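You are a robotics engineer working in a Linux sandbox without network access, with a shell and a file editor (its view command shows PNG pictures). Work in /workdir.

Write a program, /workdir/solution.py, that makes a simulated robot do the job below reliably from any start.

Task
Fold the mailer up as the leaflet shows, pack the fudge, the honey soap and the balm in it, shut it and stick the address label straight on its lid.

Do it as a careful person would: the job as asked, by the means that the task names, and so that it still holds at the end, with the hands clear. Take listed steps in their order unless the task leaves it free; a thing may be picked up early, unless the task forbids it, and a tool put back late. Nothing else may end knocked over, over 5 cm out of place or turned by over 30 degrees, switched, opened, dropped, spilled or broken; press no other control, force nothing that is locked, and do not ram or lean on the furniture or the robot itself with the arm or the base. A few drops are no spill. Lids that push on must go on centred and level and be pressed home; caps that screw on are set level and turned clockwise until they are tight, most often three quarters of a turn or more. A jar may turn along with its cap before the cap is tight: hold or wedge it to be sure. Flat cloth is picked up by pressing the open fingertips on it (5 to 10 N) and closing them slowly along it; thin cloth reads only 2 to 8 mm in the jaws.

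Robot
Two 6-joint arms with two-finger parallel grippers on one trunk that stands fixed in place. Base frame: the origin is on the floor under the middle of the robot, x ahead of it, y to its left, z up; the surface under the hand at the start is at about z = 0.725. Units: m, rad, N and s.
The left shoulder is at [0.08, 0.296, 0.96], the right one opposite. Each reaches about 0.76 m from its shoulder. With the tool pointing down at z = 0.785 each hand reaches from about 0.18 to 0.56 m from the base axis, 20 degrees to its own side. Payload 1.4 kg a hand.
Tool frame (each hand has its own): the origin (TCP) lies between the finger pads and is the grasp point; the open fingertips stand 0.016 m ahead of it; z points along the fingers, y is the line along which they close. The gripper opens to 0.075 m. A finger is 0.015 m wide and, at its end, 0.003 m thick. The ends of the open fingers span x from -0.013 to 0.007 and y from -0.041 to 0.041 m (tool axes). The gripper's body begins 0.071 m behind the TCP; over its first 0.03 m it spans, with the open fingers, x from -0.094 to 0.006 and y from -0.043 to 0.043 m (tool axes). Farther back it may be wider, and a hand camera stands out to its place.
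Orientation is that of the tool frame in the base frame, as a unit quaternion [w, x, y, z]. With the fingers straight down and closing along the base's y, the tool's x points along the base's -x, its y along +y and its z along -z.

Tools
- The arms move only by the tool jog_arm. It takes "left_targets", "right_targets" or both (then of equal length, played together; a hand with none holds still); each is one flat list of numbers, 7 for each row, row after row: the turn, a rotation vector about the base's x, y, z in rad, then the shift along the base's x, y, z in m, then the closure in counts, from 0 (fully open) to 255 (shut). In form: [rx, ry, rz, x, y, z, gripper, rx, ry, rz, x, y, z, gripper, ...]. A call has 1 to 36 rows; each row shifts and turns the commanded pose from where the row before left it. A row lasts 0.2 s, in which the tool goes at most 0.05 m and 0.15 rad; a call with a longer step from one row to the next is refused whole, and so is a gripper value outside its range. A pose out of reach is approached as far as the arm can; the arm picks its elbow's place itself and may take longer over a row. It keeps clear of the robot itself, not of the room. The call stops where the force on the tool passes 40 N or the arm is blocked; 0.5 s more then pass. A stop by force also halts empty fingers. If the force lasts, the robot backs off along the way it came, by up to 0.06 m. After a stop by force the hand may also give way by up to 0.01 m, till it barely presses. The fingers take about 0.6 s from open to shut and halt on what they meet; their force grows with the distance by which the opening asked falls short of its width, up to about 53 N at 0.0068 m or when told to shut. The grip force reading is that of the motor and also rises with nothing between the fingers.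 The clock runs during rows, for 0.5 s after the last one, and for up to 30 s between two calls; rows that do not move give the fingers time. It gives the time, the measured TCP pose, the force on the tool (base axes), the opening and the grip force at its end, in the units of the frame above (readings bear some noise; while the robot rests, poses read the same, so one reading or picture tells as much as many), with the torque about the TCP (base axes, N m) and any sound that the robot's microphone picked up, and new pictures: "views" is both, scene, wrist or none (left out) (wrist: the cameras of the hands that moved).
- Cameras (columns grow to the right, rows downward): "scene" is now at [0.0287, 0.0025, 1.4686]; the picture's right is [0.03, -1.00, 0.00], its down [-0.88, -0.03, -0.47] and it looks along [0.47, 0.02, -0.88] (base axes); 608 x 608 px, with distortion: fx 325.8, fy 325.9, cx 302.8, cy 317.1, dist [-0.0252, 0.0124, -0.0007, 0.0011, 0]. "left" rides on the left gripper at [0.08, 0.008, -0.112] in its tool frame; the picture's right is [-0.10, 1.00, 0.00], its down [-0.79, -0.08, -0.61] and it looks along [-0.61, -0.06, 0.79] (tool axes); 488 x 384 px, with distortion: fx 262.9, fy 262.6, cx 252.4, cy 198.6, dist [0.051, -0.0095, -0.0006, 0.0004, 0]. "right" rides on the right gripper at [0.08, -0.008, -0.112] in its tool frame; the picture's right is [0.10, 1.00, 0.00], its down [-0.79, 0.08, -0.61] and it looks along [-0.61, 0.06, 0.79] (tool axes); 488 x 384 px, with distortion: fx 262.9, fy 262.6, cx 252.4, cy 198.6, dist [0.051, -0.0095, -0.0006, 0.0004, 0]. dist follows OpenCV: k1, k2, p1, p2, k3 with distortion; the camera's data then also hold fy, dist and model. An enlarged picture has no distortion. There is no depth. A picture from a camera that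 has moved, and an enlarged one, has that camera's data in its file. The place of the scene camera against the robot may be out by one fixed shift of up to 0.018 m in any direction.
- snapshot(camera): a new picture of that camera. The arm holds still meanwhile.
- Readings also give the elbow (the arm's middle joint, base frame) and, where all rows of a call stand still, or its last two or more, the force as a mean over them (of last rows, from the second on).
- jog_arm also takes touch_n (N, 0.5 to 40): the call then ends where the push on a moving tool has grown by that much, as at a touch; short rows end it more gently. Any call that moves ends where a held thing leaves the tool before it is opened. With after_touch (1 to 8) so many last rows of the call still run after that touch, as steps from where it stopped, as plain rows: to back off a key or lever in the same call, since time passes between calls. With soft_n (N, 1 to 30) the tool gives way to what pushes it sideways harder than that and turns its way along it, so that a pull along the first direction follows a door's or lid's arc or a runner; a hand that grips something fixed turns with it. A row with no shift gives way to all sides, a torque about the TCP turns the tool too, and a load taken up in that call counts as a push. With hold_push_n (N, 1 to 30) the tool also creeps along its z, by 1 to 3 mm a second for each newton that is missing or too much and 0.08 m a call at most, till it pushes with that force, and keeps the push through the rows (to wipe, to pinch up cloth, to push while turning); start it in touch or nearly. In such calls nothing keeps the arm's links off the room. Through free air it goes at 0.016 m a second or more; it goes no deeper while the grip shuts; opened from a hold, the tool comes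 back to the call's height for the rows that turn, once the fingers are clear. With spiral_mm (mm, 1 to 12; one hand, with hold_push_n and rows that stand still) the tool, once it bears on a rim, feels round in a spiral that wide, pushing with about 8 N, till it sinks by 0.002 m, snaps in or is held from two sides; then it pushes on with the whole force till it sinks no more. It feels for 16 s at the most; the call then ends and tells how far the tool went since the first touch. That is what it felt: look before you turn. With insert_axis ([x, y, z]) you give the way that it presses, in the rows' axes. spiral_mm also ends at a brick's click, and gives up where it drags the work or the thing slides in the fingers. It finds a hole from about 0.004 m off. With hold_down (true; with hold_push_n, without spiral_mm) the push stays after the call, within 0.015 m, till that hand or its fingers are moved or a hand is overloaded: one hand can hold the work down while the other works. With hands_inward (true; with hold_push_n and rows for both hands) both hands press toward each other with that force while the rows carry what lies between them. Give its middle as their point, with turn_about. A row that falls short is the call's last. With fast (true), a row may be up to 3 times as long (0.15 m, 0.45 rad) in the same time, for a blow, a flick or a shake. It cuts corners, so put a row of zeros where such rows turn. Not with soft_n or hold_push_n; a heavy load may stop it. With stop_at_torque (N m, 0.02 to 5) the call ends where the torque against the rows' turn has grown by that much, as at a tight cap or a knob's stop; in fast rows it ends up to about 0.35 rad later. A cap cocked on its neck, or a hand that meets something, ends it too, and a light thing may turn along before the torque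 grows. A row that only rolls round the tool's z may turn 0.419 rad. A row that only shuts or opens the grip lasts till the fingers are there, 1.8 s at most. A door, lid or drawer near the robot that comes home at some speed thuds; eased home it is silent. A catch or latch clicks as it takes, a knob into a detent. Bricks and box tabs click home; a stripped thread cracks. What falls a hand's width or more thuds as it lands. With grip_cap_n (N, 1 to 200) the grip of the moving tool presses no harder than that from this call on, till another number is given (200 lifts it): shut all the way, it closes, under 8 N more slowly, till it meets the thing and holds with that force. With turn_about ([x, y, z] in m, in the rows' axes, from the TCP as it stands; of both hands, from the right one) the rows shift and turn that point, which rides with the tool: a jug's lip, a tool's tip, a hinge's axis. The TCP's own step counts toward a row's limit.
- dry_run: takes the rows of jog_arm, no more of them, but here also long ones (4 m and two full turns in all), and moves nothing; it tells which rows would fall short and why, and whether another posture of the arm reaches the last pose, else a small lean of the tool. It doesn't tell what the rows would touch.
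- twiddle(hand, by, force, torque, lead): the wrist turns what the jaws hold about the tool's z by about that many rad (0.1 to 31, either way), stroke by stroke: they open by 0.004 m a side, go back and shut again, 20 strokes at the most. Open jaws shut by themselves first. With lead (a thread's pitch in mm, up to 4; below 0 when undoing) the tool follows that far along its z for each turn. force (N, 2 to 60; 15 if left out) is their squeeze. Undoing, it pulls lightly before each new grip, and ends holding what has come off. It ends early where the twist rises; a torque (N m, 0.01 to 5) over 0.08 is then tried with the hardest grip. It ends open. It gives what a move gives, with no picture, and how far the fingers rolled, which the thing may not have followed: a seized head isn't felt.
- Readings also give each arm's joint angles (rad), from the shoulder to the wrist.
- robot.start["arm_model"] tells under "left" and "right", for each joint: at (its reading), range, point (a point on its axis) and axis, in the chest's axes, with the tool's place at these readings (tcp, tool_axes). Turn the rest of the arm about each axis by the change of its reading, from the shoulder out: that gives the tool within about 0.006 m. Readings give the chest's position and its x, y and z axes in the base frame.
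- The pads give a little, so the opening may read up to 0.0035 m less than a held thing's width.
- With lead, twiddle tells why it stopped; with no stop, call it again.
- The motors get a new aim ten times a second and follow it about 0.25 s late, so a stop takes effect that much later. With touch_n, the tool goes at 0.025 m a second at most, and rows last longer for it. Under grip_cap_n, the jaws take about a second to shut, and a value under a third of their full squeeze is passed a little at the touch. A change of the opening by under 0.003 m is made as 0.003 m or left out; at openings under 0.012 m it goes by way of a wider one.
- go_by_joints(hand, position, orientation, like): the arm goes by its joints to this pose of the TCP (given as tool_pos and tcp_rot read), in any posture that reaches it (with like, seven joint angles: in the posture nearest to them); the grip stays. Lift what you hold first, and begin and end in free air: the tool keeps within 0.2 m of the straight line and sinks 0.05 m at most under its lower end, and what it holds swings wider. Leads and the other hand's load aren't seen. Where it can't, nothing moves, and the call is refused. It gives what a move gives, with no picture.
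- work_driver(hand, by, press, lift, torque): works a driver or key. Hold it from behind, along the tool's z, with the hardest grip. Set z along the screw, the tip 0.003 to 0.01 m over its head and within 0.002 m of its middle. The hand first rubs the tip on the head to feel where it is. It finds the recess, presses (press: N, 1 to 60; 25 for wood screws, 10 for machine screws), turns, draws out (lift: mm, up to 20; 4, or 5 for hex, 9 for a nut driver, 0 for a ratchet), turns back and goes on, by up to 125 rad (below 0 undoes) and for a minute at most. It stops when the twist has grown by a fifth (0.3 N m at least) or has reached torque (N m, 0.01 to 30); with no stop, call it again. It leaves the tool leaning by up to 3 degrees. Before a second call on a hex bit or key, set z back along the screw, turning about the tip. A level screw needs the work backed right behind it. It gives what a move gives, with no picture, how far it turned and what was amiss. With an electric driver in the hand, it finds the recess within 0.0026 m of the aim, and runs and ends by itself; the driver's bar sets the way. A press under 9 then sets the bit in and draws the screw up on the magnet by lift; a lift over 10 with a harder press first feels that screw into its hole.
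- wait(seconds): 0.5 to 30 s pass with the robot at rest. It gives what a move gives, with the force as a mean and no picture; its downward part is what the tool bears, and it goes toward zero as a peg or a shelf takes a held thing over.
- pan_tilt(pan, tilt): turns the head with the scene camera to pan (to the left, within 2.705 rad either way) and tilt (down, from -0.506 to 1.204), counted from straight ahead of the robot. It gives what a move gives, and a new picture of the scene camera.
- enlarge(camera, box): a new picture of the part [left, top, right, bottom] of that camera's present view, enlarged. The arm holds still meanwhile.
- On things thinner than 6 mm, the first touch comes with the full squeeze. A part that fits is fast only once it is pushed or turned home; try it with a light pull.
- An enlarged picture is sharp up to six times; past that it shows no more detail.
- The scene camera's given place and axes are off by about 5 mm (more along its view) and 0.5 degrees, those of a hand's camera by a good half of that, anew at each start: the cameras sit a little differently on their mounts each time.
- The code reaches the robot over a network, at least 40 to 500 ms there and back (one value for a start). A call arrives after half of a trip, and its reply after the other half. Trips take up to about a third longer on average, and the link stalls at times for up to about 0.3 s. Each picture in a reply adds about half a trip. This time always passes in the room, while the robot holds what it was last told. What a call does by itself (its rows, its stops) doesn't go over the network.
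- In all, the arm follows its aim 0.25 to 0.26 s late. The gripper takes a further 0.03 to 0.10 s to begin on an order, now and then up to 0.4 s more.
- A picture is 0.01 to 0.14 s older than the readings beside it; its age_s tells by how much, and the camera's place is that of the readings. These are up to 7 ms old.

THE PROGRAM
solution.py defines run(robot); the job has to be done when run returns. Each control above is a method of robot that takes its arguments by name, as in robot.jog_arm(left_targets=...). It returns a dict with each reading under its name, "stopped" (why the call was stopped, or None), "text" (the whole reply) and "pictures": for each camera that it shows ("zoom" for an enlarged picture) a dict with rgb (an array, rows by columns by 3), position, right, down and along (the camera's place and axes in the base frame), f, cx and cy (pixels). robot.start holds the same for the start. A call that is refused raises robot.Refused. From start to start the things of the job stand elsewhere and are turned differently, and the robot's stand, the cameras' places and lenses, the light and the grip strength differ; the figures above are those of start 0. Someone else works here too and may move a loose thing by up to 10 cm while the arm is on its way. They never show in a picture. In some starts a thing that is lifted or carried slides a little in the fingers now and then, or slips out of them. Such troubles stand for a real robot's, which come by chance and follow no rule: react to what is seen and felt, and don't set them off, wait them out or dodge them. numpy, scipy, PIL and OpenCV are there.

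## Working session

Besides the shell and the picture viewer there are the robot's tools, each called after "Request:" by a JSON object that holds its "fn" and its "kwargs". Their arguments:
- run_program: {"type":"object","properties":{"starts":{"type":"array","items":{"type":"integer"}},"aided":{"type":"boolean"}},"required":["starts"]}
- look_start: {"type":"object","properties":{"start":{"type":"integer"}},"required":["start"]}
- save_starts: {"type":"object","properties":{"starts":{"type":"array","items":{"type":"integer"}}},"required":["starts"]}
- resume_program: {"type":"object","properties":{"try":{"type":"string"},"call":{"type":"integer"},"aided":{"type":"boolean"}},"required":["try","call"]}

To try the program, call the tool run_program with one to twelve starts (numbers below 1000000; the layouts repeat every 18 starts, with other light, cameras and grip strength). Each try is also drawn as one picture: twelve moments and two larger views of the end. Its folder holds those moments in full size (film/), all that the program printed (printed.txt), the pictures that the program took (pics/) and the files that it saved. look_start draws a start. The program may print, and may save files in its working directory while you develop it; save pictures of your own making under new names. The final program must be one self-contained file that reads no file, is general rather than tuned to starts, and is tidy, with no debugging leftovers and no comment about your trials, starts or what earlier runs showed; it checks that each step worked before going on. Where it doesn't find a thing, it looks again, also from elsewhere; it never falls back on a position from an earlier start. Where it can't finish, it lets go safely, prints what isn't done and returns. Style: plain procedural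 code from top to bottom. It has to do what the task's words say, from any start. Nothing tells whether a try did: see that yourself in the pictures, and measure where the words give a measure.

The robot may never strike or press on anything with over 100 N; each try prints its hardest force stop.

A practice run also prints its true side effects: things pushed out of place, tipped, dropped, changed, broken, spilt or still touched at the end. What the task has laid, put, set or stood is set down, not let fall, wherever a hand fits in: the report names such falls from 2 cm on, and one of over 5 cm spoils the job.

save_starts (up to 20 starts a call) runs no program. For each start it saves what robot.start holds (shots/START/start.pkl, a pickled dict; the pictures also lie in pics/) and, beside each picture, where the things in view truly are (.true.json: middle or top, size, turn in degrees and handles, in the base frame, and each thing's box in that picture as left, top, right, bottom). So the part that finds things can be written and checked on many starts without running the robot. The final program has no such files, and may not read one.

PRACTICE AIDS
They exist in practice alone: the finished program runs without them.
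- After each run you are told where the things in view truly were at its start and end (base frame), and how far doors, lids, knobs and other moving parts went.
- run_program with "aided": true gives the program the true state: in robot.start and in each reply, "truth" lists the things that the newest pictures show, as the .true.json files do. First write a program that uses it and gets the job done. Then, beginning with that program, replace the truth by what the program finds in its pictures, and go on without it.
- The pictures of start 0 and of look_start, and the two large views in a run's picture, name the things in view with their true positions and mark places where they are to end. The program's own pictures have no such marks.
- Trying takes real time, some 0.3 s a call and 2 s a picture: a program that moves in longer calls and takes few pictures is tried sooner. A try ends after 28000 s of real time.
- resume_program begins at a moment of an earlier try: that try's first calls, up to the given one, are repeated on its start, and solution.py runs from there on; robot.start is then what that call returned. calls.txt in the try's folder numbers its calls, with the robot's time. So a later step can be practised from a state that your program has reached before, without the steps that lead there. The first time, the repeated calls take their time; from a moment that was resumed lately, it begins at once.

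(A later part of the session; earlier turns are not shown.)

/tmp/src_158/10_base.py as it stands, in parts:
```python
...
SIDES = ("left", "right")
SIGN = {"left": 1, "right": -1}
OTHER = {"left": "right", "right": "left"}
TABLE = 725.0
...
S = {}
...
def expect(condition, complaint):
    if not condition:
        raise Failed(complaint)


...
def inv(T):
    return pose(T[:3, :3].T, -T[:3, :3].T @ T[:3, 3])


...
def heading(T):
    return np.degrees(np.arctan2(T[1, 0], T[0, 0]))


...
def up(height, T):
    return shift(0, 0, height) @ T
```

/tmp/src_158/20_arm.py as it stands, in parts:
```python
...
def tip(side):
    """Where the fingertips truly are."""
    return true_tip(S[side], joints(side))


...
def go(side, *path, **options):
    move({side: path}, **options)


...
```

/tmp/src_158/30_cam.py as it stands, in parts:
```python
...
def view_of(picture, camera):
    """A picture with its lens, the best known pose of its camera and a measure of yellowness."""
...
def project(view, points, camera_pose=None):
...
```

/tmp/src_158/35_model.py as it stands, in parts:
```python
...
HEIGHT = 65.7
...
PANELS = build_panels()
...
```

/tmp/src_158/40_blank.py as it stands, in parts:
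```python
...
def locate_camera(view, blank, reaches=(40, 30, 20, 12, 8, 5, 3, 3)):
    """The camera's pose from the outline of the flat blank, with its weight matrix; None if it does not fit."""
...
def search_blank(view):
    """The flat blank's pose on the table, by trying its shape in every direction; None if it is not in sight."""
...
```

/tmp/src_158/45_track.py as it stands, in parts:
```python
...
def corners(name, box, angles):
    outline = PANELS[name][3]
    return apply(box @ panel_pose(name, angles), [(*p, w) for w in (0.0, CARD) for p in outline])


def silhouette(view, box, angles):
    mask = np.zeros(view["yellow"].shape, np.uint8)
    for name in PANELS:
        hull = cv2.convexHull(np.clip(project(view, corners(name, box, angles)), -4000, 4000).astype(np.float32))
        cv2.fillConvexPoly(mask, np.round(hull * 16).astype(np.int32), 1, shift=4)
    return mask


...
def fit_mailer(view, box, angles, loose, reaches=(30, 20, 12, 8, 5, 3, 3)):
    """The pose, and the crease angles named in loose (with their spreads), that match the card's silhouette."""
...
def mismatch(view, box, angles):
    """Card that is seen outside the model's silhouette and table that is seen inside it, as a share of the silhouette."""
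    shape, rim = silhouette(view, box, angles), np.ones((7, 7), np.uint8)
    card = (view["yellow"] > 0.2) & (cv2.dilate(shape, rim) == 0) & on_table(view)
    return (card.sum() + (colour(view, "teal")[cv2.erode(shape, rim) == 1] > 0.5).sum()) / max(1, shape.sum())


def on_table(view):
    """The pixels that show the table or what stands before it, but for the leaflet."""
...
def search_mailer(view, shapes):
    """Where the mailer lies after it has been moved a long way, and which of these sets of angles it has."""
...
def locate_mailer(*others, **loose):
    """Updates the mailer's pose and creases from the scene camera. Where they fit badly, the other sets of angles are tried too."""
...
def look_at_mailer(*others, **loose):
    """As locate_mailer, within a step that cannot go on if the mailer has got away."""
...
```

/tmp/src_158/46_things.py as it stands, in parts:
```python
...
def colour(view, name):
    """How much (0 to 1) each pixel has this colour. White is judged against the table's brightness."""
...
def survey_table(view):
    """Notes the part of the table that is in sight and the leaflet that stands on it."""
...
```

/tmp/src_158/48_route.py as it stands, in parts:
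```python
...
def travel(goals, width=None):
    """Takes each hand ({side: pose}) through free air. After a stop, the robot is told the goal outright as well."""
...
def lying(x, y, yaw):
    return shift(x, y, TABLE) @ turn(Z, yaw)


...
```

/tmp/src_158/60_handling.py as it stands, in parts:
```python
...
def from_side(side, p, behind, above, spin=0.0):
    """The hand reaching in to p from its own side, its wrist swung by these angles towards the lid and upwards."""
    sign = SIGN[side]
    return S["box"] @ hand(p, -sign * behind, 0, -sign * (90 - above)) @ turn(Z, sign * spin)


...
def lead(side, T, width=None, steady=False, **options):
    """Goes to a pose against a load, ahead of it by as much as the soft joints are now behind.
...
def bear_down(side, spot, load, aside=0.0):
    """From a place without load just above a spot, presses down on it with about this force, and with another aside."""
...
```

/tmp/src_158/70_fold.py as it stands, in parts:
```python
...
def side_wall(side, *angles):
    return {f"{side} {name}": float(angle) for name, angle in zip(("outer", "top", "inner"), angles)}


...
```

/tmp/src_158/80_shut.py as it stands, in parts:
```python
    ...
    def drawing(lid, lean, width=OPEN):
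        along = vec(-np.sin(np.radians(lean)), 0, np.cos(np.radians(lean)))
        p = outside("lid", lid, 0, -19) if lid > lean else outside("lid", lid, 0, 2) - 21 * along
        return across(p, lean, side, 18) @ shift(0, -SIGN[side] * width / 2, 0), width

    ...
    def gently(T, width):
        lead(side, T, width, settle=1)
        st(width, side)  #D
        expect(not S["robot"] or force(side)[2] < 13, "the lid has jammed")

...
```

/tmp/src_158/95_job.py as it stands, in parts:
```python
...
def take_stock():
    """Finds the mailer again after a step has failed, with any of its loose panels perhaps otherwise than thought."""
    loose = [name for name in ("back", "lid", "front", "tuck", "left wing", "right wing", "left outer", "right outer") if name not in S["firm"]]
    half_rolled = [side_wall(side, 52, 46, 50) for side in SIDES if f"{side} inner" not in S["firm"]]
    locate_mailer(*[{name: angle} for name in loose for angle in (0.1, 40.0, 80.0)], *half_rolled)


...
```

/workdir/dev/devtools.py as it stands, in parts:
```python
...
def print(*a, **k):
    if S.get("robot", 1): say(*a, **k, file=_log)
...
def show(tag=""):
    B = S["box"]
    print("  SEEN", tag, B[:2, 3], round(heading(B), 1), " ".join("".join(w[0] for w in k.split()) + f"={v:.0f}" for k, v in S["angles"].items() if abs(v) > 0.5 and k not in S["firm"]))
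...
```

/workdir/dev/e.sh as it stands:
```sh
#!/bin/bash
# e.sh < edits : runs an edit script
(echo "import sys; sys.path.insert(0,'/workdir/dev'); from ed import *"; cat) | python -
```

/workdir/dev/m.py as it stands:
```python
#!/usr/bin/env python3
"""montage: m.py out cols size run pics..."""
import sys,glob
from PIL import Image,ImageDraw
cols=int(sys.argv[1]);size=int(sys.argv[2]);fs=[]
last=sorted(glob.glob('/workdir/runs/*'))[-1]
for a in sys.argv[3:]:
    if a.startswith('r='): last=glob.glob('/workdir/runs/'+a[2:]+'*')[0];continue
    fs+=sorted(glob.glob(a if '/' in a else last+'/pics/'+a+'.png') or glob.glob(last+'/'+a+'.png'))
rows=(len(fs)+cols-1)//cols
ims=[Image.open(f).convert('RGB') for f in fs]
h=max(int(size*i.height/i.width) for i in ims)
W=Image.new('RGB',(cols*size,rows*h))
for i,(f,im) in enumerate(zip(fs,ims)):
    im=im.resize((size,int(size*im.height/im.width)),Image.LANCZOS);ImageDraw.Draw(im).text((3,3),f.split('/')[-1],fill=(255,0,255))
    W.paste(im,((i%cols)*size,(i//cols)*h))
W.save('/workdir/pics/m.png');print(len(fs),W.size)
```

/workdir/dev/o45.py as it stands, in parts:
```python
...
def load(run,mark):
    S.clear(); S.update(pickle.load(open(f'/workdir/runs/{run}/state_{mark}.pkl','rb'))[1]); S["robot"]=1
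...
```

```bash
cd /workdir; cat > dev/off.py <<'E'
"""offline: rebuild the scene calibration of a run, and give views of its pictures"""
import sys,glob,json,pickle,numpy as np,cv2
from PIL import Image
src=''.join(l for f in sorted(glob.glob('/workdir/src/*.py')) for l in open(f) if not l.rstrip().endswith('#D'))
exec(src)
def pic(run,name):
    p=json.load(open(f'/workdir/runs/{run}/pics/{name}.json')); p['rgb']=np.array(Image.open(f'/workdir/runs/{run}/pics/{name}.png').convert('RGB')); return p
def setup(run):
    S.clear(); S.update(robot=True,scene=np.eye(4),angles={},firm=set(),things={},seen={})
    S["overview"]=view_of(pic(run,'002_scene'),'scene'); S["box"]=search_blank(S["overview"])
    view=view_of(pic(run,'003_zoom'),'scene'); found=locate_camera(view,S["box"],(20,12,8,5,3,3))
    S["scene"],S["overview"]["pose"]=found[0]@inv(view["pose"]),found[0]; survey_table(S["overview"])
def draw(view,box,angles,name):
    im=view["rgb"].astype(np.uint8).copy()
    shape,rim=silhouette(view,box,angles),np.ones((7,7),np.uint8)
    im[(view["yellow"]>0.2)&(cv2.dilate(shape,rim)==0)&on_table(view)]=(255,0,255)
    im[(colour(view,"teal")>0.5)&(cv2.erode(shape,rim)==1)]=(0,0,255)
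    for n in PANELS:
        c=project(view,corners(n,box,angles));k=len(c)//2
        cv2.polylines(im,[np.round(c[k:]*16).astype(np.int32)],True,(255,0,0),1,cv2.LINE_AA,4)
    Image.fromarray(im).save(f'/workdir/pics/{name}.png')
E
cat > /tmp/t.py <<'E'
exec(open('/workdir/dev/off.py').read())
run='158_start207'; setup(run); print(S["table"][:,0].tolist())
A={"front":90.,"back":90.,"lid":-15.,"tuck":78.,"left wing":96.,"right wing":95.}
for sd in SIDES: A.update(side_wall(sd,90,90,90)); A.update({f"{sd} front ear":88.,f"{sd} back ear":88.})
S["firm"]=set(A)-{"lid","left wing","right wing"}
v=view_of(pic(run,'694_zoom'),'scene'); S["box"]=lying(390,130,0); S["angles"]=A
for _ in range(3): S["box"],S["angles"]=fit_mailer(v,S["box"],S["angles"],{"lid":8,"left wing":8,"right wing":8})
print(S["box"][:2,3],heading(S["box"]),mismatch(v,S["box"],S["angles"]),S["angles"]["lid"]); draw(v,S["box"],S["angles"],'a0')
seq=iter('738_zoom 739_scene 740_zoom 741_zoom 742_scene 743_zoom 744_zoom 745_scene 746_zoom'.split())
last=[]
def nxt(*a,**k):
    last.append(view_of(pic(run,next(seq)),'scene')); return last[-1]
close_up=snapshot=nxt
for k in range(3):
    try: take_stock()
    except Failed as e: print(e)
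    print(S["box"][:2,3],heading(S["box"]),mismatch(last[-1],S["box"],S["angles"]),{n:round(S["angles"][n]) for n in ("lid","left wing","right wing")}); draw(last[-1],S["box"],S["angles"],f'a{k+1}')
E
python /tmp/t.py && python dev/m.py 4 400 pics/a0.png pics/a1.png pics/a2.png pics/a3.png
```

```text
[[186.0, -518.0], [190.0, -520.0], [242.0, -522.0], [318.0, -524.0], [474.0, -528.0], [806.0, -536.0], [814.0, -536.0], [824.0, -534.0], [826.0, -532.0], [828.0, -498.0], [830.0, -396.0], [848.0, 614.0], [848.0, 648.0], [846.0, 652.0], [798.0, 654.0], [484.0, 664.0], [266.0, 670.0], [238.0, 670.0], [234.0, 668.0], [232.0, 666.0], [230.0, 662.0], [202.0, 578.0], [194.0, 548.0], [186.0, -456.0]]
[389.51265124 133.50360366] -0.586402931408721 2.2167378485820267e-05 -13.522215614793474
the mailer cannot be made out
[357.76534466 137.60133538] 4.906683606115221 0.20596759978557347 {'lid': 81, 'left wing': 100, 'right wing': 97}
the mailer cannot be made out
[360.34726998 134.44451111] 1.4703320689675512 0.2172765270954022 {'lid': 31, 'left wing': 75, 'right wing': 97}
the mailer cannot be made out
[360.31942075 134.4533163 ] 1.4621735617847114 0.21702201739034827 {'lid': 31, 'left wing': 75, 'right wing': 97}
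4 (1600, 400)
```

View /workdir/pics/m.png

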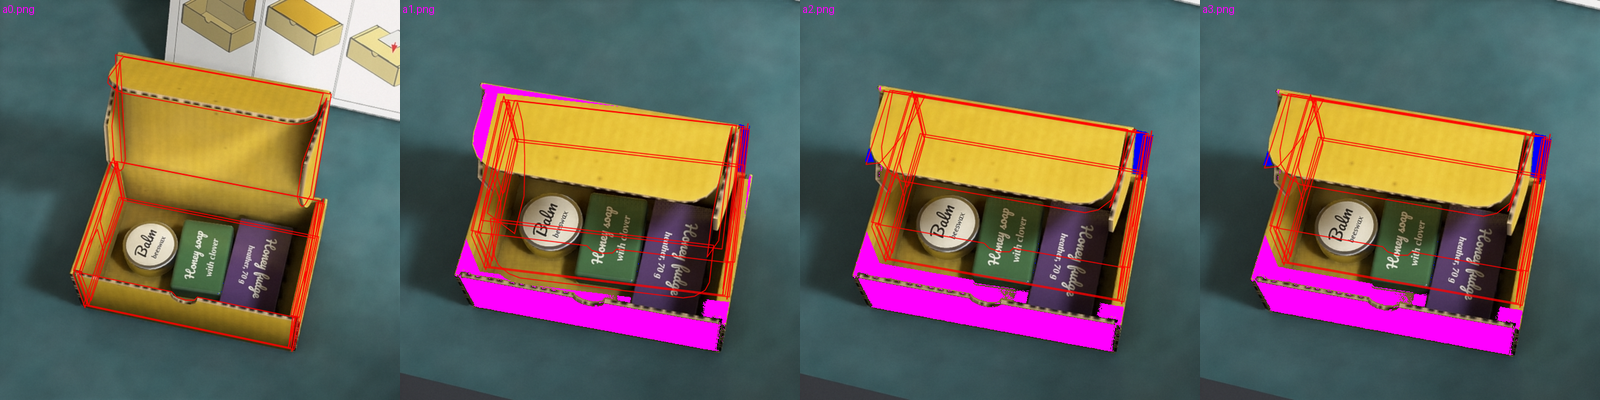

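```bash
cd /workdir; cat >> /tmp/t.py <<'E'
print('---')
S["box"]=lying(389.5,133.5,-0.6); S["angles"]=dict(A)
sc=view_of(pic(run,'739_scene'),'scene'); z=view_of(pic(run,'740_zoom'),'scene')
for lid in (-15,0.1,14,20,40,80):
    b,a=search_mailer(sc,[{**A,"lid":lid}]); print(lid,b[:2,3],heading(b),round(mismatch(z,b,a),3),end=' -> ')
    b,a=fit_mailer(z,b,a,{"lid":8,"left wing":8,"right wing":8}); print(b[:2,3].round(),round(heading(b)),round(a["lid"]),round(mismatch(z,b,a),3))
b,a=search_mailer(sc,[{**A,"lid":lid} for lid in (-15,0.1,40,80)]); print(b[:2,3],a["lid"])
im=sc["rgb"].astype(np.uint8).copy(); im[(sc["yellow"]>0.2)&on_table(sc)]=(255,0,255); im[colour(sc,"teal")>0.5]=(0,0,255)
Image.fromarray(im[250:380,220:350]).resize((520,520),0).save('/workdir/pics/a0.png'); Image.fromarray(sc["rgb"].astype(np.uint8)[250:380,220:350]).resize((520,520),0).save('/workdir/pics/a1.png')
E
python /tmp/t.py | sed -n '/---/,$p' && python dev/m.py 2 520 pics/a0.png pics/a1.png
```

```text
---
-15 [229.5 129.5] -0.6 0.521 -> [222. 121.] 0 -13 0.598
0.1 [281.5 137.5] -5.6 0.269 -> [291. 133.] 1 -2 0.152
14 [313.5 137.5] -0.6 0.094 -> [321. 134.] 1 13 0.0
20 [321.5 137.5] -0.6 0.09 -> [321. 134.] 2 13 0.0
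40 [353.5 141.5] 4.3999999999999995 0.217 -> [355. 140.] 8 38 0.21
80 [357.5 145.5] 4.3999999999999995 0.218 -> [361. 134.] 1 75 0.245
[353.5 141.5] 40
2 (1040, 520)
```

View /workdir/pics/m.png

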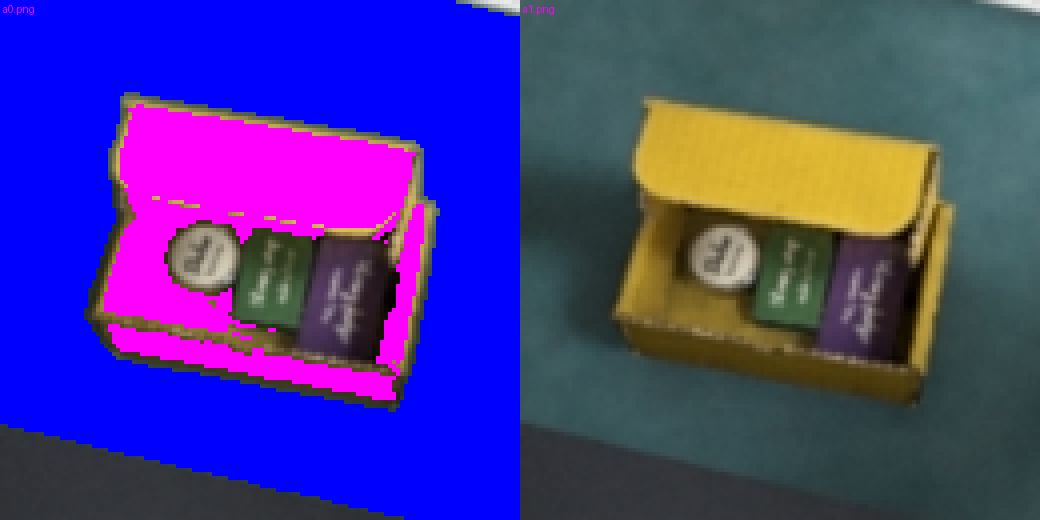

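```bash
cd /workdir; dev/e.sh <<'E'
rep('''    half_rolled = [side_wall(side, 52, 46, 50) for side in SIDES if f"{side} inner" not in S["firm"]]
    locate_mailer(*[{name: angle} for name in loose for angle in (0.1, 40.0, 80.0)], *half_rolled)''',
'''    walls = [side_wall(side, *angles) for side in SIDES if f"{side} inner" not in S["firm"] for angles in ((52, 46, 50), (0.1, 0.1, 0.1))]
    lids = [{"lid": float(angle)} for angle in range(-40, 31, 10) if angle]
    locate_mailer(*[{name: angle} for name in loose for angle in (0.1, 40.0, 80.0)], *walls, *lids)''')
rep('''    S["angles"].update(side_wall(side, 67, 7, 7))
    look_at_mailer()
    st("raised", side, other); show()  #D
''','''    S["angles"].update(side_wall(side, 67, 7, 7))
    look_at_mailer(side_wall(side, 0.1, 0.1, 0.1))
    st("raised", side, other); show()  #D
    expect(S["angles"][f"{side} outer"] > 35, f"the {side} side wall did not come up")
''')
rep('''    spot = from_side(side, (-10, SIGN[side] * 89, 68), -8, 52)
    travel({side: up(60, spot)}, 0.0)
    go(side, up(5, spot), settle=1)
    lead(side, up(5, spot), settle=1)
    bear_down(side, spot, 10)
    st("rim", side)  #D
''','''    spot = from_side(side, (-10, SIGN[side] * 89.5, 67), -8, 52)
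    travel({side: up(60, spot)}, 0.0)
    go(side, up(6, spot), settle=1)
    for height in (6, -4):
        lead(side, up(height, spot), speed=30, settle=1)
    st("touch", side)  #D
    bear_down(side, spot, 14)
    st("rim", side)  #D
    expect_on_rim(side)


def expect_on_rim(side):
    expect(not S["robot"] or tip(side)[2, 3] > TABLE + HEIGHT - 8, f"the {side} hand has slipped off the mailer's rim")
''')
rep('''            gently(*drawing(*state))
    for state in ((50, 78)''','''            gently(*drawing(*state))
            expect_on_rim(OTHER[side])
    for state in ((50, 78)''')
E
grep -n "^HEIGHT\|^CARD" src/*.py; python /tmp/t.py | sed -n 2,5p; cat > /tmp/t2.py <<'E'
exec(open('/workdir/dev/off.py').read())
run='158_start206'; setup(run)
A={"front":88.,"back":87.,"lid":-28.,"left wing":10.}
for sd in SIDES: A.update({f"{sd} front ear":88.,f"{sd} back ear":88.})
S["firm"]=set()
v=view_of(pic(run,'323_zoom'),'scene'); S["box"]=lying(390,10,0); S["angles"]={**A,"left front ear":-14.,"left back ear":-25.}
for _ in range(4): S["box"],S["angles"]=fit_mailer(v,S["box"],S["angles"],{"lid":8,"back":8,"left wing":8})
print(S["box"][:2,3],heading(S["box"]),mismatch(v,S["box"],S["angles"]),S["angles"])
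seq=iter('364_zoom 365_scene 366_zoom'.split()); last=[]
def nxt(*a,**k):
    n=next(seq); print(n); last.append(view_of(pic(run,n),'scene')); return last[-1]
close_up=snapshot=nxt
S["angles"].update({"left front ear":88.,"left back ear":88.},**side_wall("left",67,7,7))
look_at_mailer(side_wall("left",0.1,0.1,0.1)); print(S["box"][:2,3],mismatch(last[-1],S["box"],S["angles"]),{k:round(a) for k,a in S["angles"].items()})
seq=iter('479_zoom 480_scene'.split()); S["angles"].update(side_wall("left",89,75,98)); take_stock(); print(S["box"][:2,3],mismatch(last[-1],S["box"],S["angles"]),{k:round(a) for k,a in S["angles"].items()})
E
python /tmp/t2.py; grep -h "SEEN" -B1 runs/157_start*/log.txt | grep -A1 "raised" | grep SEEN | grep -o " [lr]o=[0-9-]*" | tr '\n' ' '
```

```text
src/35_model.py:5:CARD = 3.0
src/35_model.py:6:HEIGHT = 65.7
[389.51265124 133.50360366] -0.586402931408721 2.2167378485820267e-05 -13.522215614793474
[321.42170719 133.58375023] 1.5036996471896429 4.2640589577218553e-05 {'lid': 13, 'left wing': 99, 'right wing': 99}
[321.44790755 133.60914037] 1.4960003198023084 8.380590552280918e-05 {'lid': 13, 'left wing': 99, 'right wing': 101}
[321.12957807 133.83271935] 1.222348126308701 0.0 {'lid': 12, 'left wing': 94, 'right wing': 101}
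[402.09732051  21.39552655] -0.33702568090087404 0.3841946818705412 {'front': 88.0, 'back': np.float64(99.1383128022371), 'lid': np.float64(-20.428013000201137), 'left wing': np.float64(10.0), 'left front ear': -14.0, 'left back ear': -25.0, 'right front ear': 88.0, 'right back ear': 88.0}
364_zoom
365_scene
366_zoom
 lo=69  ro=66  lo=70  ro=66  lo=70  ro=68  lo=70  ro=66  lo=69  ro=66  lo=72  ro=66  lo=70  ro=67  lo=70  ro=67  lo=70  ro=65  lo=69  ro=65  lo=70  ro=65  lo=68  ro=65 Traceback (most recent call last):
  File "/tmp/t2.py", line 14, in <module>
    look_at_mailer(side_wall("left",0.1,0.1,0.1)); print(S["box"][:2,3],mismatch(last[-1],S["box"],S["angles"]),{k:round(a) for k,a in S["angles"].items()})
    ~~~~~~~~~~~~~~^^^^^^^^^^^^^^^^^^^^^^^^^^^^^^^
  File "<string>", line 677, in look_at_mailer
  File "<string>", line 33, in expect
Failed: the mailer is not where it was
```

```bash
cd /workdir; sed -i 's|S\["box"\]=lying(390,10,0); S\["angles"\]={\*\*A,"left front ear":-14.,"left back ear":-25.}|S["box"]=lying(390,10,0); S["angles"]={**A,"left front ear":-14.,"left back ear":-25.}; S["box"],S["angles"]=search_mailer(view_of(pic(run,"316_scene"),"scene"),[S["angles"]])|' /tmp/t2.py; python /tmp/t2.py 2>&1 | cut -c1-330
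```

```text
[419.82475523  80.57772576] 9.803563184374006 0.0011150245128404806 {'front': 88.0, 'back': np.float64(74.4889404451639), 'lid': np.float64(-28.85635183115431), 'left wing': np.float64(28.492077852161508), 'left front ear': -14.0, 'left back ear': -25.0, 'right front ear': 88.0, 'right back ear': 88.0}
364_zoom
[421.063111    94.09409113] 0.0001205836247437598 {'front': 91, 'back': 85, 'lid': -29, 'left wing': 27, 'left front ear': 88, 'left back ear': 91, 'right front ear': 88, 'right back ear': 93, 'left outer': 4, 'left top': -2, 'left inner': 0}
479_zoom
[399.57363817  85.44927677] 0.0013870993189408084 {'front': 86, 'back': 73, 'lid': -29, 'left wing': 28, 'left front ear': 89, 'left back ear': 91, 'right front ear': 88, 'right back ear': 91, 'left outer': 0, 'left top': -1, 'left inner': 0}
```

```bash
cd /workdir; V='(None,2)' python dev/build.py a
```

```text
(no output)
```

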